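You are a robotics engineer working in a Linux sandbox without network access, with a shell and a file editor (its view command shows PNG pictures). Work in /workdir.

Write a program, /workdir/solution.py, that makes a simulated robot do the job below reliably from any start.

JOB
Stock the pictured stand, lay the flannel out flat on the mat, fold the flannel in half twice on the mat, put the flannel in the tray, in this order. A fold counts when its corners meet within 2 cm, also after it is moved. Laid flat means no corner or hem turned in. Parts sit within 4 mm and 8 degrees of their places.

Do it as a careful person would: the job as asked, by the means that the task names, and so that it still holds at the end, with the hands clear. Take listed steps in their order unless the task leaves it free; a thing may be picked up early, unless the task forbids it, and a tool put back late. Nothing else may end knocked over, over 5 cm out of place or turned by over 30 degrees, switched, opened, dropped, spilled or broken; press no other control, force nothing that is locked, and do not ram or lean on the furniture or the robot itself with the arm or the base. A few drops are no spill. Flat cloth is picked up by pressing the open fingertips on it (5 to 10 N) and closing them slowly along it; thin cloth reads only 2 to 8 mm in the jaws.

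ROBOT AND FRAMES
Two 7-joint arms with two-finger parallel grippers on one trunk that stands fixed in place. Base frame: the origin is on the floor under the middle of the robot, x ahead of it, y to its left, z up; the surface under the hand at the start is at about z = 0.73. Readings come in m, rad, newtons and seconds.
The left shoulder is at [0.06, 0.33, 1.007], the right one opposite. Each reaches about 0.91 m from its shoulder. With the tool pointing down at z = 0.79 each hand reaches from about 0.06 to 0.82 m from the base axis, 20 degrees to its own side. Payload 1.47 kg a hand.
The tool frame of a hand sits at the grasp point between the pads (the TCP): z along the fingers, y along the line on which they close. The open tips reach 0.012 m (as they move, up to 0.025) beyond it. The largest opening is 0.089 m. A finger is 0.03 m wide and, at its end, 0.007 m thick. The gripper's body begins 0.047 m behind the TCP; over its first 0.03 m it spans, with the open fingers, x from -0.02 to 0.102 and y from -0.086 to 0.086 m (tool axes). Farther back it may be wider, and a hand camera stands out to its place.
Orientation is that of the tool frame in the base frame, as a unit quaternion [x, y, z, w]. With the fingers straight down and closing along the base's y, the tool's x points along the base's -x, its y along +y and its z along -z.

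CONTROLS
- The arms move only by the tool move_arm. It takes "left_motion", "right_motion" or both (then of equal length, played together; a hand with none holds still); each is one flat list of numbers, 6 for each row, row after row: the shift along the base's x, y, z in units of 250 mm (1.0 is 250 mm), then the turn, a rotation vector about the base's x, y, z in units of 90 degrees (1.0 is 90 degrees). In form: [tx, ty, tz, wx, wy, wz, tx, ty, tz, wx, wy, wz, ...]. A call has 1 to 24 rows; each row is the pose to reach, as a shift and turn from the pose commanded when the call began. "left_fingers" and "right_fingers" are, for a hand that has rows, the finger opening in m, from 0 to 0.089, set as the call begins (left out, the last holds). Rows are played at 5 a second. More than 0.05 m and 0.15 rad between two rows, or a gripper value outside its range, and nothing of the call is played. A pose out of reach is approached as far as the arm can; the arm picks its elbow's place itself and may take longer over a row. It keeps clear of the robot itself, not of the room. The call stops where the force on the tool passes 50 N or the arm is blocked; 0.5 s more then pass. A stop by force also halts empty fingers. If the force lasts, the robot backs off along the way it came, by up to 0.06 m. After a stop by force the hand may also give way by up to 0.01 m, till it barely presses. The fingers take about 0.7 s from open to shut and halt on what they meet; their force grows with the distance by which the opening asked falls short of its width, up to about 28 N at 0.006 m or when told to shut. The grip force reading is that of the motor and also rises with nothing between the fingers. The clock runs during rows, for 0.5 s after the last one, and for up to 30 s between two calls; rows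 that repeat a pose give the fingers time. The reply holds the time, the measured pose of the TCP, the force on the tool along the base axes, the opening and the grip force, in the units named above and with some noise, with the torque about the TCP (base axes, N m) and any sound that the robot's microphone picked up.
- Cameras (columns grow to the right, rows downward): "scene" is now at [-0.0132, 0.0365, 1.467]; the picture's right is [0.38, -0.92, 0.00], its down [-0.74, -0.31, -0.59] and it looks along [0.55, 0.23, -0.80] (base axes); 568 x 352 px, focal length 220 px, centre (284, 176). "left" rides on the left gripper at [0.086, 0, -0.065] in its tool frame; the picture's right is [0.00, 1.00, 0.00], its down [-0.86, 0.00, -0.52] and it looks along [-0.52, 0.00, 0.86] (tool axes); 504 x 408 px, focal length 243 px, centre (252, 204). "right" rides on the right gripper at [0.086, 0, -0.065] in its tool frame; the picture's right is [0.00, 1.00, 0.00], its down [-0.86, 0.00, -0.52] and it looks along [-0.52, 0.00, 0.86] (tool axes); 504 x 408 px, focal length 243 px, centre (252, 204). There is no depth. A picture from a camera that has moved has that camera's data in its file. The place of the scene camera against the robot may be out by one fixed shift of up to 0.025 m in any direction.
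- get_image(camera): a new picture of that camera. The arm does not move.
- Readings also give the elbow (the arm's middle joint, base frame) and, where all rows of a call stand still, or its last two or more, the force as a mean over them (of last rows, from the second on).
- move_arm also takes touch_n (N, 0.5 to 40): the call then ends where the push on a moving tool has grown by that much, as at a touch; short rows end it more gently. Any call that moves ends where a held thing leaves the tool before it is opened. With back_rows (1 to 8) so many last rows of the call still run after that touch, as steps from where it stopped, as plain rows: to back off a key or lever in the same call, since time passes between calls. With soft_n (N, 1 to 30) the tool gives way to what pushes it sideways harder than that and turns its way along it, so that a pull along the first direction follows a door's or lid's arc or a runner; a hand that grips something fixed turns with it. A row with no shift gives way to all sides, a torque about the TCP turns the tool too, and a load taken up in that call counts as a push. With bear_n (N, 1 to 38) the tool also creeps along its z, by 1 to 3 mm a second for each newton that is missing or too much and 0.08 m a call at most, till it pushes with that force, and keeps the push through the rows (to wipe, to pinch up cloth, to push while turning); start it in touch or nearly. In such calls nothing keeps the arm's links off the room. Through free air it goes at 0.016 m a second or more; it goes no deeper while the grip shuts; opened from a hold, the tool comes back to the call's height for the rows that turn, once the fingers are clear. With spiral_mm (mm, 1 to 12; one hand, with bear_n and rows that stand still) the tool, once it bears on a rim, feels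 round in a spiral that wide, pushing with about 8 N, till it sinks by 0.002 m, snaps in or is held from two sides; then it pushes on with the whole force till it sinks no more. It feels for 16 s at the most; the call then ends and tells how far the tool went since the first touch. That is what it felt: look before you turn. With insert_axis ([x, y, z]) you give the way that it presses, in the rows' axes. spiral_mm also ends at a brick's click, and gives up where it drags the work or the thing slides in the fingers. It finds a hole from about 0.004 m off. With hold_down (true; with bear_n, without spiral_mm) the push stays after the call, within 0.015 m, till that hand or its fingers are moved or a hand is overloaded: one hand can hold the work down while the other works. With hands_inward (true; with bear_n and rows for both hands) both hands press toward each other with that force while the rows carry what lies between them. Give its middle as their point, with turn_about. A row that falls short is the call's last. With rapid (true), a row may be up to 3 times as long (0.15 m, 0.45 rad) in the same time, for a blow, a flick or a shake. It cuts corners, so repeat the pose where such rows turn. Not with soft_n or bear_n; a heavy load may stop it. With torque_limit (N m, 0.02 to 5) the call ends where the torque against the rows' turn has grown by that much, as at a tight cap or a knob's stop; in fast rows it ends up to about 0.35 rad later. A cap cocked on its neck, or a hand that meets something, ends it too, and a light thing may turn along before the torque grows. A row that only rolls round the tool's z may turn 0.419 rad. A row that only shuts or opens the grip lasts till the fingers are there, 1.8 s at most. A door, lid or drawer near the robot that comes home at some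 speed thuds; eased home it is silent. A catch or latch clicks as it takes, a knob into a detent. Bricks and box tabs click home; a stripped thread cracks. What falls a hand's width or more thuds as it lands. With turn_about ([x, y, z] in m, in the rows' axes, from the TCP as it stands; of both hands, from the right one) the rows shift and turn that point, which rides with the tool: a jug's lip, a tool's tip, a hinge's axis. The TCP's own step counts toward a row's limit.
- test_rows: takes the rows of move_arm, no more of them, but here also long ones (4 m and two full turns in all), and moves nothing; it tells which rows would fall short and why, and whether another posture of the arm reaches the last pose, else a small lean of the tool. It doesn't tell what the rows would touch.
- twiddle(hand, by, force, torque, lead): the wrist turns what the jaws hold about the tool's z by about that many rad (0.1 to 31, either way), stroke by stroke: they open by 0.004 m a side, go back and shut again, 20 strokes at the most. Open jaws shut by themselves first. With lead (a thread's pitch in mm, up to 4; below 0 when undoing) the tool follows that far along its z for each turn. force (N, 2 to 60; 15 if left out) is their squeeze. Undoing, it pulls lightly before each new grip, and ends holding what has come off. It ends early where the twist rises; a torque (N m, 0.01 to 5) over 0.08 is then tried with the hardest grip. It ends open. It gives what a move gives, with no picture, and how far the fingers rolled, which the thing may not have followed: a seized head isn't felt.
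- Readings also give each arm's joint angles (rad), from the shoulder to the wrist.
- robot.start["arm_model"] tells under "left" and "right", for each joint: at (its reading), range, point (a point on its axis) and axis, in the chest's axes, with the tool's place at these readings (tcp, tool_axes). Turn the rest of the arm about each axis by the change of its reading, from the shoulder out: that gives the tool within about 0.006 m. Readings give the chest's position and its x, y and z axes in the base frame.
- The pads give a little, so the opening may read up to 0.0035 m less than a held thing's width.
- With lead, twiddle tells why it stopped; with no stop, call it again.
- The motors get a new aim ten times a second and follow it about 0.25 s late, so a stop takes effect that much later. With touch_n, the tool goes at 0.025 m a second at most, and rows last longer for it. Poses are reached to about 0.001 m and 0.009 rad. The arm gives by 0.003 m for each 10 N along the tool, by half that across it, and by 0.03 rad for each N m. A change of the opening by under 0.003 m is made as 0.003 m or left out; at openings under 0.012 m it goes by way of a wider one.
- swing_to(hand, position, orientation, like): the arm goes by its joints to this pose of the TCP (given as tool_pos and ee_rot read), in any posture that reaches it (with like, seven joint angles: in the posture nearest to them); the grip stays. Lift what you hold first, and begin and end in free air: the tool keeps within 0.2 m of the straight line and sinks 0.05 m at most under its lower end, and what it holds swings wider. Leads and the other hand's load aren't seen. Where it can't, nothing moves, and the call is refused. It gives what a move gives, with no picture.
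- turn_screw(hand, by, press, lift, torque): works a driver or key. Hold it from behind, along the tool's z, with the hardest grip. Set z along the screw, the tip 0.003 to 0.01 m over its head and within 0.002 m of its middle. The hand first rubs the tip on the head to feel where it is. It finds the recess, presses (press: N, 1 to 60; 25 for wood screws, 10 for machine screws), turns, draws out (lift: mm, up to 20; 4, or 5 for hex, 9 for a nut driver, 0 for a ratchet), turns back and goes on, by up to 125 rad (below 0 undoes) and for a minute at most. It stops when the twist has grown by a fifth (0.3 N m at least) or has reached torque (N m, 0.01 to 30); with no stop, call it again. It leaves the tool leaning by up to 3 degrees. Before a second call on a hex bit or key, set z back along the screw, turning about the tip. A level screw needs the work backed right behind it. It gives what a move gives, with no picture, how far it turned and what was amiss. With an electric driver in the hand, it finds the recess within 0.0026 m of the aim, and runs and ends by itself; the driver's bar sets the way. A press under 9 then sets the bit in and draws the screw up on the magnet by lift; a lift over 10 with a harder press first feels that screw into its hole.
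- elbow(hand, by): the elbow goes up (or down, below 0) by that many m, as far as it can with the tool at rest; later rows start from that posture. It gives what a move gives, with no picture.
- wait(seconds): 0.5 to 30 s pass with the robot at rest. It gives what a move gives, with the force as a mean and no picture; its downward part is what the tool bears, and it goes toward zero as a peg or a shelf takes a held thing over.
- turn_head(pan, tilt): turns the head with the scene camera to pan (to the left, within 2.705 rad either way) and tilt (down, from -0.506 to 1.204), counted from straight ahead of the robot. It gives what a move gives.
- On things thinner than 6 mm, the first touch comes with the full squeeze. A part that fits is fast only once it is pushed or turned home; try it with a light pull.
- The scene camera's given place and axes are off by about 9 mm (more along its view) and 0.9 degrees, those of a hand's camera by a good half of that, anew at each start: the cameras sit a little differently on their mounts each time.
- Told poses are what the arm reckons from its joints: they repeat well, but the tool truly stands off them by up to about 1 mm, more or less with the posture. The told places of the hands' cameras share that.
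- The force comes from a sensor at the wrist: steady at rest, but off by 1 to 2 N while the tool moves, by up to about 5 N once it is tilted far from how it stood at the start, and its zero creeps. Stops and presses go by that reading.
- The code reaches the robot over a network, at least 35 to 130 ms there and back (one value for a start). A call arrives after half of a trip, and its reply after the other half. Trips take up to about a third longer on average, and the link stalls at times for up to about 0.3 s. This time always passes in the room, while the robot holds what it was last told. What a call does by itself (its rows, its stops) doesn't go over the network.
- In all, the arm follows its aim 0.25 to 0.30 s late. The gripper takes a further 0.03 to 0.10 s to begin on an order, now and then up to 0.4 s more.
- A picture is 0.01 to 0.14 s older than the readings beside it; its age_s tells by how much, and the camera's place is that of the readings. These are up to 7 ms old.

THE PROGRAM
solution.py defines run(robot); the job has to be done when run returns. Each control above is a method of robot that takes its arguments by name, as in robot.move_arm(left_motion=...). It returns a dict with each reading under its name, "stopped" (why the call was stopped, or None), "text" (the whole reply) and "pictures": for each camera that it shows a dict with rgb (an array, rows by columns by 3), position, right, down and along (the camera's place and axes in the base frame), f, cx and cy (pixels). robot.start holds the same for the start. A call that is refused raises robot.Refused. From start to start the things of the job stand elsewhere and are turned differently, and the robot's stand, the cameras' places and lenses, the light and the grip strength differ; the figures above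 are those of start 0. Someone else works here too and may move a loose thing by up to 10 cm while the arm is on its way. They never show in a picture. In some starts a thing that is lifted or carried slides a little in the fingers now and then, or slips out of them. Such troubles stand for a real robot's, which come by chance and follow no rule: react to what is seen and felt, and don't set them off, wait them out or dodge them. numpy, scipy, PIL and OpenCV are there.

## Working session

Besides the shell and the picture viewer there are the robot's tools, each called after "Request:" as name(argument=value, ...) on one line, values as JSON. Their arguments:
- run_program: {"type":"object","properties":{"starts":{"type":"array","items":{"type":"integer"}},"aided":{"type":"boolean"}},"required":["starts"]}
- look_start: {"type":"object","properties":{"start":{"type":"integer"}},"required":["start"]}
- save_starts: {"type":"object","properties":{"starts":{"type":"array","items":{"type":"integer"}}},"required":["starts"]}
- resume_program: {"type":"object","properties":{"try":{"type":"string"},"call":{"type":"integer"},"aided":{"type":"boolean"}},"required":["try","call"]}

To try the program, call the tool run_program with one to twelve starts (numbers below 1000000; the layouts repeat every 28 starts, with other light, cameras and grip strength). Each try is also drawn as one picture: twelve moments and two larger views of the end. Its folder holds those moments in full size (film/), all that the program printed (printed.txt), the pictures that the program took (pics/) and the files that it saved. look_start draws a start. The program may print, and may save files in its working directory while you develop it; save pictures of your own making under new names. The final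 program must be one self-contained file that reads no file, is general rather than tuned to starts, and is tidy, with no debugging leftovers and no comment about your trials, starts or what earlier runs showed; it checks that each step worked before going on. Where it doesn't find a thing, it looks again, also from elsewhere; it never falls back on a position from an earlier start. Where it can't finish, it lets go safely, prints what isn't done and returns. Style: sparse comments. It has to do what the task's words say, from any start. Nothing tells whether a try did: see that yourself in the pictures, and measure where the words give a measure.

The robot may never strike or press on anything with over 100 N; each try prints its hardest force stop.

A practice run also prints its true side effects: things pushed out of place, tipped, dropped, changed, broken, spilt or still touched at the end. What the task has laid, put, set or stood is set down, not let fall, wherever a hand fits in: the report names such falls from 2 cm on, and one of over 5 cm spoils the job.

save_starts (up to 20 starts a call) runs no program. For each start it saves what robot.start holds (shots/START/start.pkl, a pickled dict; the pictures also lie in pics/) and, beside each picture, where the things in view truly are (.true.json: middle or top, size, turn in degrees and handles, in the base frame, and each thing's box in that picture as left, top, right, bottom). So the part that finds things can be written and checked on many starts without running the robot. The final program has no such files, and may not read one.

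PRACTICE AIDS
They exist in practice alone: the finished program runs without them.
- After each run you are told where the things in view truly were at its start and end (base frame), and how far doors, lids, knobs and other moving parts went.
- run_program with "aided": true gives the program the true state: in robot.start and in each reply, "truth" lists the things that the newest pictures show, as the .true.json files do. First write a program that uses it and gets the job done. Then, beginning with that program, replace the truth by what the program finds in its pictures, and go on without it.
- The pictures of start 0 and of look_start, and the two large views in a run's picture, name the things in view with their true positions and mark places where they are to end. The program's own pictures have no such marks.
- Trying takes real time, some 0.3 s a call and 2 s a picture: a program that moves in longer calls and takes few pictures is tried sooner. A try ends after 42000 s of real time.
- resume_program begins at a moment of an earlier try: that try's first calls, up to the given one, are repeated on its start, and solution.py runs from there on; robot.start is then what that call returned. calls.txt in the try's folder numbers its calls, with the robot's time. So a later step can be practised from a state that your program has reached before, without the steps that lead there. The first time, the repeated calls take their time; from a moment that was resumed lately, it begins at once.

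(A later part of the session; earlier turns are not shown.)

```bash
cd /workdir; cat src/30_stand.py
```

```text
# ---------------------------------------------------------------- stocking the stand

Grasp = namedtuple("Grasp", "pose width cost")
SURE = 0.6
LID_RISE = 0.005


def grasps(thing):
    """Ways of taking a thing by two opposite sides."""
    axes, size = thing.rot.as_matrix().T, thing.shape.size
    upper = np.argmax(np.abs(axes[:, 2]))
    top = axes[upper] * np.sign(axes[upper, 2])
    if thing.shape.form != "disc":
        sides = [(sign * axes[k], size[k]) for k in range(3) for sign in (-1, 1) if k != upper and size[k] < OPEN]
    elif upper == 2:
        sides = [(thing.rot.apply(vec(heading(a), 0)), size[0]) for a in np.arange(24) * PI / 12]
    else:
        top = unit(UP - axes[2] * axes[2, 2])
        sides = [(sign * np.cross(top, axes[2]), size[0]) for sign in (-1, 1)]
    pitches = (0, -0.2, 0.2, -0.4, 0.4) + ((-0.7, 0.7, -0.95, 0.95) if upper != 2 else ())
    depths = [depth for depth in (0.024, 0.02, 0.016, 0.012, 0.0085, 0.006, 0.003) if 0.1 * size[upper] < depth < size[upper]]
    sides = [(across, width, 0.6 * abs(across[2])) for across, width in sides] + [
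        (unit(across * [1, 1, 0]), width, 1 + 5 * abs(across[2])) for across, width in sides if 0.05 < abs(across[2]) < 0.35]
    for (across, width, cost), pitch, depth in itertools.product(sides, pitches, depths):
        along = Rot.from_rotvec(across * pitch).apply(-unit(top - across * (top @ across)))
        p = thing.p + top * (size[upper] / 2 - depth) - along * tip_reach(width)
        pose = Pose.of(p, Rot.from_matrix(np.column_stack([np.cross(across, along), across, along])), azimuth("left", p) - PI)
        yield Grasp(pose, width, cost + 2 * abs(pitch) + 1.2 * np.log(depths[0] / depth))


def gripped(thing, pose):
    """A thing in the tool's frame, once the pads have squared it up."""
    held = thing.inside(pose)
    axes = held.rot.as_matrix().T
    across = axes[np.argmax(np.abs(axes[:, 1]))]
    if thing.shape.form == "disc":
        across = unit([0, 1, 0] - axes[2] * axes[2, 1])
    return Thing(thing.shape, held.p * [1, 0, 1], Rot.from_rotvec(np.cross(across, [0, np.sign(across[1]), 0])) * held.rot)


def twins(thing):
    """The turns in which a thing takes up the same room."""
    count = 24 if thing.shape.form == "disc" else {STAND: 1, BLOCK: 2, ROUGE: 4}[thing.shape]
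    flips = [Rot.identity()] + ([Rot.from_rotvec([PI, 0, 0])] if thing.shape is ROUGE else [])
    return [Thing(thing.shape, thing.p, thing.rot * turned(2 * PI * k / count) * flip) for k in range(count) for flip in flips]


def carrying(held, target):
    """The tool pose that brings a held thing to a target."""
    rot = target.rot * held.rot.inv()
    p = target.p - rot.apply(held.p)
    return Pose.of(p, rot, azimuth("left", p) - PI)


def slant_between(a, b):
    return np.arccos(min(1.0, abs(a.axis @ b.axis) if a.shape is ROUGE else a.axis @ b.axis))


class Stocker:
    """Puts the parts into the stand with the left hand."""

    def __init__(self, bench):
        self.bench, self.rig, self.seated = bench, bench.rig, {}
        self.held, self.width, self.shunned = None, 0.0, []

    # ---- seeing

    def note_stand(self, stand):
        self.bench.note(stand)
        for part in self.seated.values():
            self.bench.note(part.carried_by(stand))

    def seat(self, shape):
        """Where a part belongs."""
        if shape is LID:
            tin = self.bench[TIN]
            return Thing(LID, tin.point(UP * ((TIN.size[2] - LID.size[2]) / 2 + LID_RISE)), self.bench[STAND].rot)
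        z = STAND.size[2] / 2 - POCKET_DEPTH + shape.size[2] / 2
        return Thing(shape, (POCKET_X[shape.name], 0, z), Rot.identity()).carried_by(self.bench[STAND])

    def close_views(self, place, height):
        yaw = self.rig.aim["left"].yaw
        turn = 1.1 if yaw - azimuth("left", place) < -2.6 else -1.1
        return [self.bench.view_of("left", place, height, yaw + extra, 0.4) for extra in (0, turn)]

    def search(self, shape, views, middle, size):
        if shape is STAND:
            return find_stand(views, middle, size)
        views = [view.without(self.bench[other] for other in self.seated if other is not shape) for view in views]
        found, before = find_part(shape, views, middle, size), self.bench[shape].p
        in_shadow = [fit_part(shape, views, before, lean) for lean in (0.28, 0.45) if found.score < 0.75]
        return best_of([found] + [thing for thing in in_shadow if thing.score > SURE and norm(thing.p - before) < 0.008])

    def inspect(self, shape):
        """Finds a thing afresh from close by; where it is gone, looks for it from higher up and from other sides."""
        bench, place = self.bench, self.bench[shape].p
        for attempt in range(6):
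            views = self.close_views(place, 0.25 if shape is STAND else 0.2)
            thing = self.search(shape, views, place, 0.34)
            dbg("inspect", shape.name, thing.score, against_truth(thing))
            if thing.score > SURE and norm((thing.p - place)[:2]) < 0.045:
                self.note_stand(thing) if shape is STAND else bench.note(thing)
                return thing, views
            if thing.score <= SURE:
                spots = [place[:2]] + [bench[BOARD].p[:2] + [x, y - 0.1 * (attempt // 2)] for x, y in ((0.1, 0), (-0.08, 0))]
                views = [bench.view_of("left", spot, 0.34, -0.5 - k - attempt % 3, 0.2) for k, spot in enumerate(spots)]
                thing = self.search(shape, views, bench[BOARD].p - [0, 0.1 * (attempt // 2), 0], 0.7)
            place = thing.p if thing.score > 0.3 else place
        raise Trouble(f"the {shape.name} was not found")

    def in_hand(self, view):
        """Measures how the held thing sits in the fingers; False if it is not seen there."""
        pose, view = self.rig.pose("left"), view.masked(view.blank())
        tool = np.kron(np.eye(2), pose.rot.as_matrix())
        trust = tool @ np.diag([2e5, 2e5, 2e5, 3e4, 50, 3e4]) @ tool.T
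        best = fit(self.held.carried_by(pose), [view], (5, 4, 3, 2, 2, 1.5), trust)
        if best.score < 0.75:
            slides = [Thing(self.held.shape, self.held.p + [x, 0, z], Rot.from_rotvec([0, pitch, 0]) * self.held.rot)
                      for x, z, pitch in grid((-0.005, 0, 0.005), (0, 0.005, 0.01), (-0.3, -0.15, 0, 0.15, 0.3))]
            other = best_of(fit(slide.carried_by(pose), [view], (8, 6, 4, 3, 2, 1.5), trust) for slide in slides)
            best = other if other.score > best.score + 0.05 else best
        dbg("in hand", best.shape.name, best.score, (best.inside(pose).p - self.held.p) * 1000, against_truth(best))
        if best.score > 0.45:
            self.held = best.inside(pose)
        return best.score > 0.45

    def check_stand(self, view):
        """Measures the stand again; False if it is no longer about there."""
        load = [self.held.carried_by(self.rig.pose("left"))] if self.held else []
        view = view.without(load + [self.bench[shape] for shape in self.seated])
        stand = fit(self.bench[STAND], [view], (8, 6, 4, 3, 2, 2, 1.5), np.diag([1e3, 1e3, 1e6, 1e5, 1e5, 10]))
        dbg("check stand", stand.score, (stand.p - self.bench[STAND].p) * 1000, against_truth(stand))
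        if stand.score > SURE:
            self.note_stand(stand)
        return stand.score > SURE

    def sits(self, shape, views):
        """Whether the pictures show the top of a part where it belongs."""
        seat, others = self.seat(shape), [self.bench[other] for other in self.seated if other is not shape]
        top = Shape(shape.name, shape.form, shape.size, 0, shape.edges[shape.edges[:, 2] > (-1 if shape is LID else 0)])
        nearer = [view.without(thing for thing in others if thing.shape is not TIN and norm(thing.p - view.eye) < norm(seat.p - view.eye)) for view in views]
        seen = fit(Thing(top, seat.p, seat.rot), nearer, (5, 4, 3, 2, 1.5), np.diag([1e5, 1e5, 1e6, 3e3, 3e3, 100]))
        dbg("sits", shape.name, seen.score, (seen.p - seat.p) * 1000, np.degrees(slant_between(seen, seat)), against_truth(seat))
        return seen.score > 0.5 and norm(seen.p - seat.p) < 0.004 and slant_between(seen, seat) < 0.12

    # ---- planning

    def strain(self, pose, width, shape, play):
        """How awkward a pose with the fingers round a thing is; None if the hand does not fit or reach there."""
        skip = [shape] + ([TIN] if shape is LID and norm(pose.p - self.bench[TIN].p) < 0.05 else [])
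        gap = min(OPEN, width + play)
        if not within_reach("left", pose) or self.bench.hand_room(pose, gap, width, skip=skip) < 0:
            return None
        room = self.bench.hand_room(pose, gap, width, skip=skip + [BOARD, STAND], floor=0)
        failed = sum(norm(pose.p - other.p) < 0.02 and (pose.rot * other.rot.inv()).magnitude() < 0.35 for other in self.shunned)
        return 2 * failed + (1 - rises(room, 0, 0.015)) + (1 - rises(wrist_slack("left", pose), 0.3, 0.8)) + 2 * (1 - rises(reach_slack("left", pose), 0, 0.04))

    def placing(self, held, width, targets, start, most_lean):
        """The easiest pose that sets a held thing on one of the targets, with its cost and that target."""
        options = [(carrying(held, target), target) for target in targets]
        options = sorted(((0.25 * abs(pose.yaw - start.yaw) + 2 * norm(pose.lean), pose, target) for pose, target in options
                          if norm(pose.lean) < most_lean), key=lambda option: option[0])
        best = (np.inf, None, None)
        for cost, pose, target in options:
            if cost > best[0]:
                break
            strain = self.strain(pose, width, held.shape, 0.01)
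            if strain is not None and cost + strain < best[0]:
                best = (cost + strain, pose, target)
        return best

    def plan(self, thing, targets, most_lean):
        """The easiest grasp that also allows setting the thing on one of the targets."""
        yaw, best = self.rig.aim["left"].yaw, (np.inf, None)
        ranked = sorted((grasp._replace(cost=grasp.cost + 0.08 * abs(grasp.pose.yaw - yaw)) for grasp in grasps(thing)), key=lambda grasp: grasp.cost)
        for grasp in ranked:
            if grasp.cost > best[0]:
                break
            strain = self.strain(grasp.pose, grasp.width, thing.shape, 0.014)
            if strain is not None and grasp.cost + strain < best[0]:
                cost = grasp.cost + strain + self.placing(gripped(thing, grasp.pose), grasp.width, targets, grasp.pose, most_lean)[0]
                best = min(best, (cost, grasp), key=lambda option: option[0])
        return best[1]

    def free_places(self, shape, near):
        """A part upright in all turns on the most open spot of the board."""
        board = self.bench[BOARD]
        spots = board.point(grid(np.arange(-0.12, 0.121, 0.01), np.arange(-0.06, 0.061, 0.01), [0.005 + shape.size[2] / 2]))
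        room = np.min([thing.distance(spots) for other, thing in self.bench.things.items() if other not in (shape, BOARD, MAT)], 0)
        spot = spots[np.argmax(np.minimum(room, 0.07) - 0.1 * norm(spots - near))]
        return [twin for yaw in ([0] if shape.form == "disc" else np.arange(4) * PI / 8) for twin in twins(Thing(shape, spot, turned(yaw)))]

    def firm_place(self, stand):
        """The nearest place off the mat where the board bears the stand under all its pockets; None if it had best stay."""
        bench, board, options = self.bench, self.bench[BOARD], []
        for x, y, turn in grid(np.arange(-0.13, 0.131, 0.01), np.arange(-0.07, 0.071, 0.01), np.arange(-1.6, 1.61, 0.2)):
            place = Thing(STAND, vec(board.point([x, y, 0])[:2], BOARD_TOP + STAND.size[2] / 2), turned(stand.yaw + turn))
            shift = norm((place.p - stand.p)[:2])
            options.append((shift + 0.06 * abs(turn) + 0.04 * (shift > 0.046 or abs(turn) > 0.5), place))
        best = (self.in_the_way(stand) - 0.04 if self.is_firm(stand) else np.inf, None)
        for cost, place in sorted(options, key=lambda option: option[0]):
            if cost > best[0]:
                break
            if self.is_firm(place, 0.004):
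                hull = place.hull()
                room = min(bench[shape].distance(hull).min() for shape in PARTS)
                cost += 3 * max(0, 0.035 - room) + self.in_the_way(place)
                if room > 0.008 and cost < best[0] and self.plan(stand, [place], 0.45):
                    best = (cost, place)
        return best[1]

    def in_the_way(self, stand):
        return 6 * max(0, self.bench[MAT].inset(stand.hull()).max() - 0.012)

    def is_firm(self, stand, margin=0.0):
        feet = stand.point([(-0.08, -0.015, 0), (-0.08, 0.015, 0), (0.08, -0.01, 0), (0.08, 0.01, 0)])
        borne = self.bench[BOARD].inset(feet).min() > margin or stand.p[2] < BOARD_TOP + 0.004
        return stand.tilt < 0.03 and borne and norm((feet - SHOULDER["left"])[:, :2]).max() < 0.67 - 2 * margin

    # ---- handling

    def holds(self):
        if self.held and self.rig.gap("left") < self.width - 0.007:
            self.bench.note(self.held.carried_by(self.rig.pose("left")))
            self.held = None
        return self.held is not None

    def take(self, thing, views, grasp):
        """Grips a thing, after a last look at it from just above."""
        rig, gap = self.rig, min(OPEN, grasp.width + 0.014)
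        if not self.bench.travel("left", grasp.pose.backed(0.045), fingers=min(OPEN, gap + 0.02)):
            self.shunned.append(grasp.pose)
            return False
        view = rig.look("left")
        seen = fit(thing, [view], (6, 4, 3, 2), np.diag([1e5, 1e5, 1e7, 1e3, 1e3, 10]))
        dbg("last look", seen.score, (seen.p - thing.p) * 1000, against_truth(seen))
        if seen.score < 0.5 or norm(seen.p - thing.p) > 0.004:
            return False
        thing, held = fit(thing, views + [view], (3, 2, 1.5), RESTING if thing.level else LOOSE), thing.inside(grasp.pose)
        pose = carrying(held, thing)
        rig.go("left", pose.backed(0.028), fingers=gap, rest=2)
        if not rig.go("left", pose, step=0.004, rest=2, touch_n=5) and norm(rig.pose("left").p - pose.p) > 0.003:
            self.shunned.append(grasp.pose)
            rig.go("left", grasp.pose.backed(0.045))
            return False
        rig.stay("left", 2, fingers=grasp.width + 0.004)
        rig.stay("left", 3, fingers=grasp.width - 0.012)
        dbg("gripped", rig.gap("left"), rig.force("left"))
        if abs(rig.gap("left") - grasp.width) > 0.007:
            rig.stay("left", 2, fingers=gap)
            rig.go("left", pose.backed(0.045))
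            return False
        self.held, self.width = gripped(thing, rig.pose("left")), rig.gap("left")
        rig.go("left", pose.moved(0.012 * UP), step=0.004, rest=2)
        return self.holds()

    def release(self):
        pose = self.rig.pose("left")
        thing = self.bench.note(self.held.carried_by(pose))
        self.rig.stay("left", 3, fingers=self.width + 0.011)
        self.held = None
        self.rig.go("left", pose.backed(0.03), pose.backed(0.03).moved(0.02 * UP), step=0.012, rest=2)
        return thing

    def lower(self, pose, past):
        """Lowers the held thing toward a pose till it is borne. Returns how far above the pose it stopped."""
        self.rig.go("left", pose.moved(-past * UP), step=max(0.0013, past / 40), rest=1, touch_n=3)
        return self.rig.pose("left").p[2] - pose.p[2]

    def set_down(self, targets):
        """Sets the held thing on one of the targets, or as it is where it is if none can be reached."""
        rig = self.rig
        if self.held.shape is not STAND:
            self.in_hand(rig.look("left"))
        pose = self.placing(self.held, self.width, targets, rig.aim["left"], 1.0)[1]
        if pose is None:
            load = self.held.carried_by(rig.aim["left"])
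            shift = vec((targets[0].p - load.p)[:2], BOARD_TOP - load.hull()[:, 2].min())
            pose = rig.aim["left"].moved(shift)
        arrived = self.bench.travel("left", pose.moved(0.012 * UP), self.held)
        if self.holds():
            self.lower(pose if arrived else rig.pose("left"), 0.015 if arrived else 0.15)
            self.release()

    def let_go(self):
        """Sets whatever the hand still holds on a free spot of the board."""
        if self.holds():
            self.set_down(self.free_places(self.held.shape, self.rig.pose("left").p))

    def aim_at(self, shape):
        return self.placing(self.held, self.width, twins(self.seat(shape)), self.rig.aim["left"], 0.5)[1]

    def hover(self, shape):
        """Holds the part beside its place and measures both in one picture. Returns whether both were seen."""
        bench, pose = self.bench, self.aim_at(shape)
        if pose is None:
            return False
        spots = [pose.moved(vec(ahead * heading(pose.yaw), up)) for ahead in (0.05, 0.025, 0) for up in np.arange(0.022, 0.07, 0.006)]
        for spot in spots:
            points = spot.point(np.vstack([hand_points(round(self.width, 3), 0), self.held.hull()]))
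            if within_reach("left", spot) and bench.room(points, [shape]) > 0.006:
                bench.travel("left", spot, self.held)
                break
        if not self.holds():
            return False
        view = self.rig.look("left")
        return self.in_hand(view) and self.check_stand(view)

    def line_up(self, shape, depth):
        """Brings the part just over its place, correcting for slides. Returns the pose that seats it."""
        for attempt in range(3):
            pose, before = self.aim_at(shape), self.held
            if pose is None:
                return None
            above = pose.moved(self.bench[STAND].axis * (depth + 0.004))
            if attempt == 0:
                self.bench.travel("left", above, self.held)
            if not (self.rig.settle("left", above) and self.holds() and self.in_hand(self.rig.look("left"))):
                return None
            if norm(self.held.p - before.p) < 0.001 and slant_between(self.held, before) < 0.03:
                self.held = before
                return pose
        return None

    def insert(self, shape):
        """Sinks the held part into its pocket, or the lid onto the tin, feeling for the way in if it meets the rim."""
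        rig, depth = self.rig, LID.size[2] - LID_RISE if shape is LID else POCKET_DEPTH
        pose = self.hover(shape) and self.line_up(shape, depth)
        if not pose:
            return False
        left = self.lower(pose, 0.004)
        dbg("lowered", shape.name, left, rig.force("left"))
        if left > 0.0035:
            rig.stay("left", 2, bear_n=10, spiral_mm=4, insert_axis=(-self.bench[STAND].axis).tolist())
            left = rig.pose("left").p[2] - pose.p[2]
            dbg("spiral", left, rig.sounds)
        if left > 0.0035:
            rig.go("left", rig.pose("left").moved(0.02 * UP), step=0.005, rest=2)
            return False
        if self.holds():
            self.release()
        self.seated[shape] = self.seat(shape).inside(self.bench[STAND])
        self.note_stand(self.bench[STAND])
        view = rig.look("left")
        if self.check_stand(view) and self.sits(shape, [view]) or self.sits(shape, self.inspect(STAND)[1]):
            return True
        del self.seated[shape]
        return False

    def press_lid(self):
        """Presses the middle of the lid with the shut fingertips till it snaps home."""
        rig = self.rig
        for attempt in range(3):
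            if "snap" in rig.sounds:
                return True
            if attempt and not self.sits(LID, self.inspect(STAND)[1]):
                return False
            top, yaw = self.bench[LID].point(UP * LID.size[2] / 2), rig.aim["left"].yaw
            poses = [Pose.by_point(top, yaw + turn, lean * unit((top - SHOULDER["left"])[:2])) for lean, turn in grid((0, 0.15, 0.3), (0, 1, -1, 2, -2))]
            pose = next((pose for pose in poses if self.strain(pose, 0.0, LID, 0.0) is not None), poses[0])
            if self.bench.travel("left", pose.moved(0.015 * UP), fingers=0):
                rig.go("left", pose.moved(-0.006 * UP), step=0.002, rest=1, touch_n=4)
                dbg("lid touch", rig.pose("left").p[2] - pose.p[2])
                for force in (15, 24, 29, 34, 38, 38):
                    if "snap" not in rig.sounds:
                        rig.stay("left", 5, bear_n=force, insert_axis=[0, 0, -1])
                        dbg("press", force, rig.pose("left").p[2] - pose.p[2], rig.force("left"), rig.sounds)
                rig.go("left", pose.moved(0.03 * UP), step=0.01, rest=2)
        return "snap" in rig.sounds or self.sits(LID, self.inspect(STAND)[1])

    def steady_stand(self):
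        """A stand that hangs over the board's edge would rock or be in the flannel's way, so it is set further onto the board."""
        for _ in range(4):
            stand, views = self.inspect(STAND)
            place = self.firm_place(stand)
            if place is None:
                return
            dbg("moving stand", place.p - stand.p, place.yaw - stand.yaw)
            if self.take(stand, views, self.plan(stand, [place], 0.45)):
                self.set_down([place])

    def stock(self, shape):
        for _ in range(6):
            self.bench.unwind("left")
            thing, views = self.inspect(shape)
            grasp = self.plan(thing, twins(self.seat(shape)), 0.45) if slant_between(thing, self.seat(shape)) < 0.7 else None
            straight_in = grasp is not None
            grasp = grasp or self.plan(thing, self.free_places(shape, thing.p), 1.0)
            if grasp is None:
                raise Trouble(f"there is no room to grip the {shape.name}")
            dbg("grasp", shape.name, straight_in, grasp.pose.p, grasp.pose.yaw, grasp.pose.lean, grasp.width, grasp.cost)
            if not self.take(thing, views, grasp):
                continue
            self.rig.sounds = ""
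            if straight_in and self.insert(shape):
                if shape is not LID or self.press_lid():
                    return
                del self.seated[LID]
            self.let_go()
            if straight_in:
                self.inspect(STAND)
        raise Trouble(f"the {shape.name} could not be put into its place")

    def run(self):
        self.steady_stand()
        for _ in range(3):
            for shape in PARTS:
                if shape not in self.seated:
                    self.stock(shape)
            views = self.inspect(STAND)[1]
            self.seated = {shape: part for shape, part in self.seated.items() if shape is TIN or self.sits(shape, views)}
            if len(self.seated) == len(PARTS):
                return
        raise Trouble("the parts do not stay in their places")
```

```bash
cd /workdir; cat dev/lab.py; cat dev/exp_c3.py; cat dev/devtools.py
```

```text
import re, glob
RUN = int(os.path.basename(os.getcwd())[:3])
def lab(robot, source):
    rig = Rig(Spy(robot)); bench = Bench(rig)
    t = open('/workdir/runs/%s/log.txt' % source).read()
    for h, x in zip(HANDS, re.findall(r"array\((\[[^]]*\])\)", t[t.index('wall'):].split('\n')[0])): rig.mount[h] = np.array(eval(x))
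    T = {}
    for f in sorted(glob.glob('/workdir/runs/%s/p*.pkl' % source)): T.update(pickle.load(open(f, 'rb'))['truth'])
    def th(shape, t, dy=0): return Thing(shape, np.array(t.get('centre', t.get('top')), float), turned(np.radians(t['yaw'] + dy)))
    bench.note(th(MAT, T['mat'], 90)); bench.note(th(TRAY, T['tray'])); bench.note(th(LEAFLET, T['leaflet'], 90))
    bench.note(th(BOARD, T['polishing board'], 90)); bench.note(th(STAND, T['polishing stand']))
    bench.wall = bench[MAT].p[1] + 0.6
    print('wall', 0.6, rig.mount)
    return rig, bench
def corners(): return np.array(TRUTH['flannel']['own_corners'])
def snap(rig, tag, hands=HANDS):
    def call():
        for h in hands: rig.look(h)
    call.__code__ = call.__code__.replace(co_name='dbg' + tag)
    call()
    out = []
    for h in hands:
        q = rig.pose(h); tips = q.point([0, 0, tip_reach(rig.gap(h))])
        out.append('%s %s F%.1f Mx%.2f g%.1f' % (h[0], np.round((tips - TABLE * UP) * 1000, 1), rig.force(h)[2], q.rot.inv().apply(rig.now[h + '_moment'])[0], rig.gap(h) * 1000))
    print('%-7s' % tag, 't%.0f' % rig.now['t'], ' | '.join(out), cloth_truth()[10:])
def shift(rig, v, hands=HANDS, **o):
    return rig.move({h: [rig.aim[h].moved(np.asarray(v, float))] for h in hands}, **o)

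_run = run
class Capped(Spy):
    def __getattr__(s, name):
        if s.last['t'] > 1000: raise Trouble('time cap')
        return Spy.__getattr__(s, name)
_survey = Bench.survey
def _told(bench):
    _survey(bench)
    print(errors(bench), '\nwall', bench.wall - bench[MAT].p[1], bench.rig.mount)
Bench.survey = _told
_stock = Stocker.run
def _stocked(self):
    _stock(self); print('STOCKED t=%.0f' % self.rig.now['t'])
Stocker.run = _stocked
def run(robot):
    spy = Capped(robot)
    _run(spy)
    builtins.print('end t=%.0f' % spy.last['t'], cloth_truth())
# ---- development only
import builtins, os, pickle, time
np.set_printoptions(precision=4, suppress=True, linewidth=200)
START = int(os.getcwd().split('start')[-1].split('_')[0]) if 'start' in os.getcwd() else 0
_log = open('log.txt', 'w') if 'runs' in os.getcwd() else None
def print(*a):
    builtins.print(*a, file=_log, flush=True)
TRUTH = {}
class Spy:
    """Logs calls and saves pictures."""
    STD = ('tool_pos', 'ee_rot', 'wrist_force', 'moment', 'finger_gap', 'finger_force', 'joint angles', 'elbow:', 'mean force', 'joints allow', 'chest', 'head pan', 'stops so far')
    def __init__(s, robot):
        s.r = robot; s.start = robot.start; s.Refused = robot.Refused; s.n = 0; s.last = robot.start; s.calls = open('trace.txt', 'w')
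        TRUTH.update({t['name']: t for t in robot.start.get('truth', [])})
    def __getattr__(s, name):
        def call(**k):
            import sys
            f = sys._getframe(1); chain = []
            while f and len(chain) < 6:
                if f.f_code.co_name not in ('play', 'move', 'go', 'stay', 'look', '<module>', '<dictcomp>', '<listcomp>'): chain.append(f.f_code.co_name)
                if f.f_code.co_name == 'run': break
                f = f.f_back
            r = getattr(s.r, name)(**k); s.n += 1
            TRUTH.update({t['name']: t for t in r.get('truth', [])})
            extra = [l for l in r['text'].split('\n') if not l.startswith('t:') and not any(x in l[:32] for x in s.STD) and l != 'taken']
            if name == 'get_image':
                p = r['pictures'][k['camera']]
                pickle.dump({**p, 'truth': {t['name']: t for t in r.get('truth', [])}, 'state': {a: b for a, b in s.last.items() if a not in ('pictures', 'truth', 'text')}, 'by': chain}, open('p%03d_%s_%s.pkl' % (s.n, k['camera'], chain[0]), 'wb'))
                line = k['camera']
            elif 't' in r:
                s.last = r
                line = 't=%.1f ' % r['t'] + str({a: b for a, b in k.items() if 'motion' not in a})
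                for h in HANDS:
                    if h + '_motion' in k or k.get('hand') == h:
                        line += ' | %s %s F%s g%s/%s J%s' % (h[0], r[h + '_tool_pos'], r.get(h + '_mean force', r[h + '_wrist_force']), r[h + '_finger_gap'], r[h + '_finger_force'], np.round(r[h + '_joint angles'], 1).tolist())
            else: line = ''
            s.calls.write('%d %s %s %s %s\n' % (s.n, '<'.join(chain[:3]), name, line, extra or '')); s.calls.flush()
            if name != 'test_rows' and any(('out of reach' in l or 'passed its limit' in l or 'blocked' in l) for l in extra): print('!!', s.n, chain[:2], str(extra)[:200])
            return r
        return call

NAMES = {'stand': 'polishing stand', 'tin': 'wax tin', 'lid': 'wax tin lid', 'block': 'buffing block', 'rouge': 'rouge bar', 'board': 'polishing board'}
def against_truth(t):
    T = TRUTH.get(NAMES.get(t.shape.name, t.shape.name))
    if not T: return ''
    return '[%s t%.1f/%d%s]' % (((t.p - T.get('centre', T.get('top'))) * 1000).round(1), np.degrees(t.tilt), T.get('tilt', 0),
                                '' if t.shape.form == 'disc' else ' y%.1f' % wrap(np.degrees(t.yaw) - T['yaw'], 0, 90))
def errors(bench):
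    return '\n'.join('%s %.2f %s' % (s.name, t.score, against_truth(t)) for s, t in bench.things.items())
def cloth_truth():
    t = TRUTH.get('flannel')
    if not t: return ''
    c = np.array(t['own_corners']); worst = 1000 * max(norm(a - b) for a in c for b in c)
    pairs = sorted(1000 * norm(c[i] - c[j]) for i in range(4) for j in range(i))[:2]
    return 'open %s top %s %s own %s' % (t['lies_open'], t['top_z'], 'ALL %.0f' % worst if worst < 90 else 'PAIRS %.0f %.0f' % tuple(pairs) if pairs[1] < 60 else '', ' '.join('%d,%d,%d' % tuple(np.round((np.array(c) - [0, 0, .73]) * 1000)) for c in t['own_corners']))
dbg = print
def dbg_look(folder, tag, hands=None):
    if not TRUTH: return
    def call():
        for h in (hands or sorted(folder.holding) or HANDS): folder.rig.look(h)
    call.__code__ = call.__code__.replace(co_name='dbg' + tag)
    call()
    print(tag, cloth_truth(), [folder.rig.pose(h).point([0, 0, .0255]) for h in sorted(folder.holding)], [folder.rig.gap(h) for h in sorted(folder.holding)])
def corner_truth(p):
    t = TRUTH.get('flannel')
    if not t: return ''
    c = np.array(t['own_corners']); k = np.argmin(norm(c[:, :2] - p))
    return 'c%d%s' % (k, np.round((c[k] - vec(p, TABLE)) * 1000).astype(int).tolist())
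```

```bash
cd /workdir; ls dev; cat dev/t_plan.py; cat dev/hist.py; cat dev/build.sh; ls runs | tail -30
```

```text
base0.py
build.sh
corners.py
cu.py
devtools.py
eval_parts.py
exp_c1.py
exp_c2.py
exp_c3.py
exp_cloth.py
exp_l1.py
exp_l2.py
exp_l3.py
exp_l4.py
exp_l5.py
exp_l6.py
exp_l7.py
exp_l8.py
exp_l9.py
exp_s2.py
exp_stock.py
exp_survey.py
flats.py
hist.py
lab.py
lab_a.py
lab_b.py
lab_c.py
lg.sh
lib.py
mont.py
ortho.py
plan_pic.py
pm.py
rooms.py
src_v1
src_v2
src_v3
src_v4
strip.py
sub.py
t_block.py
t_cloth.py
t_elbow.py
t_mat.py
t_plan.py
t_stand.py
tops.py
tune.py
z2.sh
zoom.py
zt.py
import sys; sys.path.insert(0,'/workdir/dev')
from t_cloth import *
import builtins, lib
class Box:
    def __init__(s, m, yaw, l, w): s.middle=m; s.box = s.corners = np.array([m+turned(yaw).apply([x*l/2,y*w/2,0])[:2] for x,y in ((-1,1),(-1,-1),(1,-1),(1,1))])
    def nearest(s, a, b): return a
def cleared(s):
    b=bench_of(s); b.wall=b[MAT].p[1]+.6; c=Clearer(b)
    tray=b[TRAY]; g=c.tray_goal(tray)
    if g: b.note(g)
    L=b[LEAFLET]; L=b.note(Thing(LEAFLET,L.p,turned(wrap(L.yaw,0,PI))))
    if b[MAT].inset(footprint(L)).max()>.003:
        turn=np.clip(-L.yaw,-.3,.3); b.note(shifted(L,.039*heading(L.yaw+turn/2),turn))
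    st=b[STAND]; intr=b[MAT].inset(st.hull()).max()
    if intr>.02: b.note(shifted(st,(0,intr),0))
    return b
if __name__=='__main__':
  for s in map(int, sys.argv[1:] or range(28)):
    b=cleared(s); t0=time.time(); out=['%2d'%s]
    f=Folder(b); spot=f.spot(PI,SIDE,SIDE,.08); t1=time.time()-t0; m,psi=spot.middle,angle_of(-spot.way); o=Box(m,psi,SIDE,SIDE); C=o.box
    out.append('%s %.2f in %.3f r%.2f'%(np.round(m,2),psi,b[MAT].inset(C).min(),spot.run_up))
    pair={'left':Pinch.across('left',C[0],unit(C[1]-C[0]),heading(psi),HEM,0),'right':Pinch.across('right',C[1],unit(C[0]-C[1]),heading(psi),HEM,0)}
    r,cost=f.routes(f.laying(pair,spot,.311),heading(psi)); out.append('lay %.2f'%cost)
    f.take_both=lambda *a: False; logs=[]
    f.fold.__func__.__globals__['dbg']=lambda *a: logs.append(a)
    b.park=lambda h:0; b.travel=lambda *a,**k:False
    f.smooth(o); out.append(' '.join('%s%.1f'%(l[1][0],l[2]) for l in logs))
    def rep(n): _,cost,sp,ps=logs[-1]; out.append('%s %.2f %s r%.2f'%(n,cost,sp.middle.round(2),sp.run_up)); return sp.middle,sp.way
    f.first_fold(o); mid,way=rep('f1'); f.second_fold(Box(mid,wrap(angle_of(way)+PI/2,0,PI),SIDE,SIDE/2)); mid,way=rep('f2')
    Clearer.find_tray=lambda self: self.bench[TRAY]
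    f.stow(Box(mid,wrap(angle_of(way),0,PI),SIDE/2,SIDE/2)); rep('st')
    builtins.print(' | '.join(out),'%.1f %.0fs'%(t1,time.time()-t0),flush=True)
"""hist.py run...: one line per step: what was held, result"""
import sys,re
for r in sys.argv[1:]:
    print('==',r); held=[]; gaps=[]; out=''
    for l in open('/workdir/runs/%s/log.txt'%r):
        if l.startswith('near'): last=l.split()[1][0]+':'+re.search(r'c\d\[.*',l).group(0).replace(' ','')
        elif l.startswith('choose'): held.append('%s/%s'%(l.split()[1],''.join('FR'['False' in x] for x in re.findall(r'(True|False)',l)))); last=''
        elif l.startswith('pinch'): held.append((globals().get('last') or '')+' g'+','.join('%.1f'%(1000*float(x)) for x in re.findall(r'0\.\d+',l))); last=''
        elif l.startswith('stretched'): held.append('s%.0f'%(1000*float(l.split()[2])))
        elif l.startswith('outline'):
            m=re.search(r'uneven ([\d.]+).*open ([\d.]+) top [\d.]+ (.*)own (.*)',l)
            out='u%.0f o%s %sz%s'%(float(m.group(1)),m.group(2),m.group(3),[int(c.split(',')[2]) for c in m.group(4).split()]) if m else l[:40].strip()
        elif l.startswith('STEP'): print(' ',' '.join(held),'=>',out,l.split('->')[1].strip()); held=[]
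        elif l.startswith(('!!','The ','Neither')): held.append('['+l.strip()[:50]+']')
#!/bin/bash
# build.sh -> final program (dbg lines stripped);  build.sh exp.py -> dev program
cd /workdir
if [ -z "$1" ]; then cat src/*.py | grep -vE '^\s*dbg(_look)?\(' > solution.py; else cat src/*.py dev/devtools.py "$@" > solution.py; fi
python3 -c "import ast;ast.parse(open('solution.py').read())"
035_start60
035_start61
035_start64
035_start65
035_start66
035_start67
035_start69
035_start70
035_start74
036_start7
037_start7
038_start7
039_start7
040_start7
041_start7
042_start7
043_start7
044_start7
045_start280
045_start283
045_start287
045_start290
045_start291
045_start293
045_start294
045_start298
045_start299
045_start301
045_start304
045_start307
```

```bash
cd /workdir; python3 dev/hist.py $(ls runs | grep ^045) | cut -c1-230
```

```text
== 045_start280
  3.70/FF r:c0[-3,-2,1] g3.3 l:c3[-2,-2,2] g2.2 s254 => u82 o0.74  z[1, 12, 1, 1] 0 t=414
  1.55/FF l:c2[-1,-2,1] g3.0 r:c1[-3,-2,12] g8.5 s317 => outline 1.024 uneven -0.0 [0.3412 0.3444 0 t=487
   => outline 1.025 uneven -1.8 [0.3419 0.3444 1 t=534
  [!! 364 ['raise_elbow', 'hover'] ['right hand out o]  g3.0,2.2 => u170 o0.51 PAIRS 7 8 z[2, 3, 1, 1] 2 t=586
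   g2.2  g2.2  g4.1 => u246 o0.26 PAIRS 3 16 z[1, 1, 1, 2] 0 t=658
== 045_start283
  [The stand is not fully stocked: the tin was not fo] 2.11/RF r:c0[0,7,5] g2.4 l:c3[-3,8,1] g3.3 s297 => u89 o0.73  z[18, 7, 1, 12] 0 t=359
  2.05/FF r:c0[27,5,18] g3.3 l:c1[0,1,6] g3.3 s277 => u44 o0.69  z[46, 23, 1, 13] 0 t=427
  1.14/FF l:c2[-108,93,1] g2.4 r:c1[-1,144,23] g2.4 s277 => u38 o0.96  z[1, 7, 34, 3] 0 t=502
  1.00/FF l:c1[-1,0,7] g2.7 [!! 348 ['raise_elbow', 'hover'] ['right hand out o] r:c0[-2,-1,1] g2.7 s317 => u17 o0.96  z[10, 8, 4, 1] 0 t=578
   => u12 o0.97  z[10, 8, 4, 1] 1 t=624
   g2.1,2.7 => u196 o0.89  z[9, 7, 4, 1] 2 t=674
   g2.4  g2.4  g3.6 => u245 o0.89  z[9, 7, 4, 1] 0 t=747
  4.33/FF r:c0[-3,-27,9] g2.4 [!! 499 ['raise_elbow', 'hover'] ['left hand out of] [!! 514 ['close', 'take_tip'] ['left hand out of re] l:c3[154,-1,1] g3.6 s318 => u149 o0.89  z[9, 7, 4, 1] 0 t=834
  5.49/RF r:c0[28,24,9] g2.1 l:c3[134,-12,1] g2.1 s238 => u117 o0.66  z[44, 31, 9, 3] 0 t=905
  5.18/FF l:c2[13,-13,9] g2.7 r:c3[-108,64,3] g2.7 s204 => u104 o0.66  z[44, 31, 9, 3] 0 t=974
== 045_start287
  3.59/FF r:c0[-3,1,1] g2.7 l:c3[0,-2,1] g2.7 s274 => u84 o0.74  z[1, 16, 1, 1] 0 t=492
  1.90/FF l:c2[0,-2,1] g2.4 r:c1[-12,56,16] g3.2 s293 => u79 o0.76  z[1, 8, 8, 12] 0 t=570
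  2.24/FF l:c3[-2,-1,12] g2.0 [!! 398 ['raise_elbow', 'hover'] ['right hand out o] r:c0[-2,1,1] g1.2 r:c0[-1,2,1] g2.7 s303 => u3 o0.99  z[11, 7, 1, 1] 0 t=659
   => u2 o0.99  z[11, 5, 1, 1] 1 t=701
   g2.7,2.7 => u166 o0.52 PAIRS 3 9 z[12, 7, 5, 4] 2 t=756
   g3.6  g6.8 => u247 o0.26 ALL 18 z[1, 15, 11, 1] 3 t=819
  [!! 536 ['raise_elbow', 'hover'] ['right hand out o]  g4.0,6.4 => u247 o0.26 ALL 12 z[5, 17, 15, 6] 4 t=878
== 045_start290
== 045_start291
== 045_start293
  3.09/RF r:c0[8,-2,15] g2.0 [!! 218 ['raise_elbow', 'hover'] ['left hand out of] l:c3[-1,-2,1] g2.8 s319 => u14 o0.98  z[2, 1, 1, 1] 0 t=354
   => u19 o0.98  z[1, 1, 1, 1] 0 t=399
  1.05/FF l:c2[1,0,1] g2.8 r:c1[0,-1,1] g2.8 s313 => u0 o1.0  z[1, 14, 12, 13] 0 t=474
   => u0 o0.98  z[1, 13, 11, 12] 1 t=522
  [!! 339 ['raise_elbow', 'hover'] ['right hand out o] => u2 o0.98  z[1, 13, 11, 12] 1 t=542
  [!! 354 ['raise_elbow', 'hover'] ['right hand out o] => u3 o0.98  z[1, 13, 11, 12] 1 t=562
   => u2 o0.98  z[1, 13, 11, 12] 0 t=580
   => u9 o0.98  z[1, 13, 10, 12] 1 t=628
   => u12 o0.98  z[1, 13, 10, 12] 1 t=633
   => u11 o0.98  z[1, 13, 10, 12] 1 t=638
   => u11 o0.98  z[1, 13, 10, 12] 0 t=643
   => u9 o0.98  z[1, 13, 10, 11] 1 t=680
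   => u10 o0.98  z[1, 13, 10, 11] 1 t=686
   => u10 o0.98  z[1, 13, 10, 11] 1 t=690
   => u10 o0.98  z[1, 13, 10, 11] 0 t=696
   => u28 o0.93  z[4, 13, 9, 13] 0 t=735
  0.48/FF l:c2[1,1,9] g2.0 r:c1[0,2,13] g2.8 s319 => u0 o1.0  z[1, 11, 8, 11] 0 t=806
   => outline 1.019 uneven -1.3 [0.3401 0.3412 1 t=855
   => outline 1.011 uneven -0.3 [0.3393 0.3404 1 t=874
   => outline 1.011 uneven -0.4 [0.3388 0.3399 1 t=893
   => outline 1.010 uneven -0.5 [0.3388 0.3396 0 t=912
   => outline 1.022 uneven -3.1 [0.341  0.3419 1 t=958
  [!! 617 ['raise_elbow', 'hover'] ['right hand out o] => outline 1.012 uneven -1.3 [0.3391 0.3405 1 t=978
   => outline 1.012 uneven -1.3 [0.3397 0.3406 1 t=996
== 045_start294
  4.14/RF r:c0[4,-6,5] g2.1 l:c3[1,-3,2] g3.6 s302 => u116 o0.65  z[5, 5, 1, 0] 0 t=356
  1.67/FF r:c0[0,1,5] g2.9 l:c1[-1,-1,5] g2.9 s316 => u9 o0.98  z[7, 8, 6, 5] 0 t=426
   => u8 o0.98  z[6, 8, 6, 5] 1 t=468
  [!! 309 ['raise_elbow', 'hover'] ['left hand out of]  g2.9,2.9 => u170 o0.49 PAIRS 4 11 z[4, 1, 1, 8] 2 t=518
   g4.4  g4.7 => u248 o0.26 ALL 21 z[1, 1, 3, 10] 3 t=578
   g4.7,5.7 => u248 o0.26 ALL 13 z[5, 6, 8, 15] 4 t=636
== 045_start298
  2.70/FF r:c0[-1,0,1] g10.8 l:c3[-3,7,3] g3.2 s275 => u26 o0.95  z[2, 9, 1, -16] 0 t=388
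  1.60/FF r:c1[-3,4,9] g3.2 l:c2[-3,20,1] g2.8 s297 => u4 o1.0  z[1, 2, 9, 13] 0 t=475
   => u30 o0.91  z[2, 2, 4, 1] 0 t=526
  2.19/FF [!! 356 ['close', 'take_tip'] ['stopped in row 1 (l] l:c2[-3,2,4] g2.0 r:c1[-1,6,2] g2.4 s312 => u3 o0.99  z[1, 1, 9, 5] 0 t=606
   => u4 o1.0  z[1, 1, 9, 5] 0 t=657
  0.82/FF l:c3[-1,-1,5] g2.0 r:c0[0,2,1] g2.8 s317 => u1 o1.0  z[12, 11, 1, 1] 0 t=732
   => u1 o1.0  z[11, 11, 1, 1] 1 t=781
  [!! 485 ['raise_elbow', 'hover'] ['right hand out o]  g2.8,2.8 => u168 o0.53 PAIRS 13 14 z[13, 13, 1, 1] 2 t=834
   g4.0  g6.0 => u248 o0.26 ALL 20 z[1, 17, 3, 2] 3 t=896
  [!! 563 ['raise_elbow', 'hover'] ['right hand out o]  g4.8,6.0 => u248 o0.27 ALL 19 z[5, 21, 8, 7] 4 t=962
== 045_start299
== 045_start301
  2.18/FF => u266 o0.2  z[12, 1, 3, 2] 0 t=386
  2.09/RF r:c0[5,9,12] g1.9 l:c3[-8,-1,2] g3.2 s317 => u58 o0.87  z[1, 5, 1, 26] 0 t=463
  1.77/FF r:c0[-1,2,1] g2.9 l:c1[-1,1,5] g2.9 s315 => u1 o1.0  z[10, 10, 2, 1] 0 t=538
   => u4 o1.0  z[9, 9, 2, 1] 0 t=587
  0.53/FF l:c2[-1,0,2] g2.9 r:c3[-1,1,1] g2.9 s319 => outline 1.021 uneven -1.4 [0.3432 0.3409 0 t=668
   => u0 o1.0  z[1, 1, 8, 13] 1 t=715
   g2.9,2.9 => u162 o0.53 PAIRS 2 19 z[3, 1, 1, 17] 2 t=764
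   g3.6  g6.0 => u246 o0.26 ALL 18 z[6, 4, 3, 1] 3 t=824
   g4.3,6.0 => u248 o0.25 ALL 10 z[10, 8, 7, 5] 4 t=889
== 045_start304
  3.31/FF r:c0[-6,22,16] g4.1 l:c3[-1,-1,2] g2.4 s274 => u147 o0.62  z[16, 3, 1, 2] 0 t=479
  1.65/RF r:c0[-3,9,16] g2.4 l:c3[1,3,2] g2.7 s311 => u21 o0.96  z[1, 4, 1, 1] 0 t=552
   => u15 o0.97  z[3, 22, 1, 1] 0 t=602
  2.65/FF l:c2[-1,-3,1] g0.0 l:c2[-1,-3,1] g0.0 l:c2[0,-5,1] g0.0 l:c2[1,-5,1] g0.0 => u16 o0.97  z[3, 22, 1, 1] 0 t=670
  2.36/FF l:c2[1,1,1] g2.7 r:c1[-4,16,22] g2.0 s318 => u0 o0.98  z[5, 1, 16, 12] 0 t=748
   => u2 o1.0  z[5, 1, 11, 10] 1 t=797
  [!! 542 ['raise_elbow', 'hover'] ['right hand out o]  g2.7,2.7 => u170 o0.52 PAIRS 8 8 z[7, 3, 1, 1] 2 t=849
  [!! 575 ['raise_elbow', 'hover'] ['right hand out o]  g3.6  g2.4  g3.6 => u246 o0.26 ALL 37 z[10, 1, 1, 1] 0 t=921
== 045_start307
  2.73/FF r:c2[5,2,1] g3.2 [!! 273 ['raise_elbow', 'hover'] ['left hand out of] l:c3[-61,18,1] g9.2 s183 => u134 o0.58  z[1, 2, 11, 1] 0 t=436
  3.79/FF l:c0[-1,-1,1] g2.7 r:c1[11,70,2] g2.7 s249 => u70 o0.8  z[10, 1, 1, 2] 0 t=500
  2.05/FF r:c0[4,0,10] g2.4 [!! 353 ['raise_elbow', 'hover'] ['left hand out of] l:c3[-2,-1,2] g0.0 l:c3[-1,-1,2] g2.7 s311 => u23 o0.92  z[1, 3, 15, 1] 0 t=599
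  1.13/FF l:c2[-2,5,15] g1.5 r:c1[-2,2,3] g2.7 s301 => u6 o0.99  z[6, 13, 1, 8] 0 t=676
   => u5 o0.99  z[5, 12, 1, 7] 1 t=721
  [!! 473 ['raise_elbow', 'hover'] ['right hand out o] => u7 o0.99  z[5, 12, 1, 7] 1 t=741
   => u6 o0.99  z[5, 12, 1, 7] 1 t=759
   => u6 o0.99  z[5, 12, 1, 7] 0 t=778
   => u5 o0.99  z[5, 12, 1, 7] 1 t=824
   => u5 o0.99  z[5, 12, 1, 7] 1 t=842
   => u7 o0.99  z[5, 12, 1, 7] 1 t=860
   => u8 o0.99  z[5, 12, 1, 7] 0 t=878
   => u5 o0.99  z[5, 12, 1, 7] 1 t=924
  [!! 604 ['raise_elbow', 'hover'] ['right hand out o] => u6 o0.99  z[5, 12, 1, 7] 1 t=944
   => u6 o0.99  z[5, 12, 1, 7] 1 t=962
   => u7 o0.99  z[5, 12, 1, 7] 0 t=980
```

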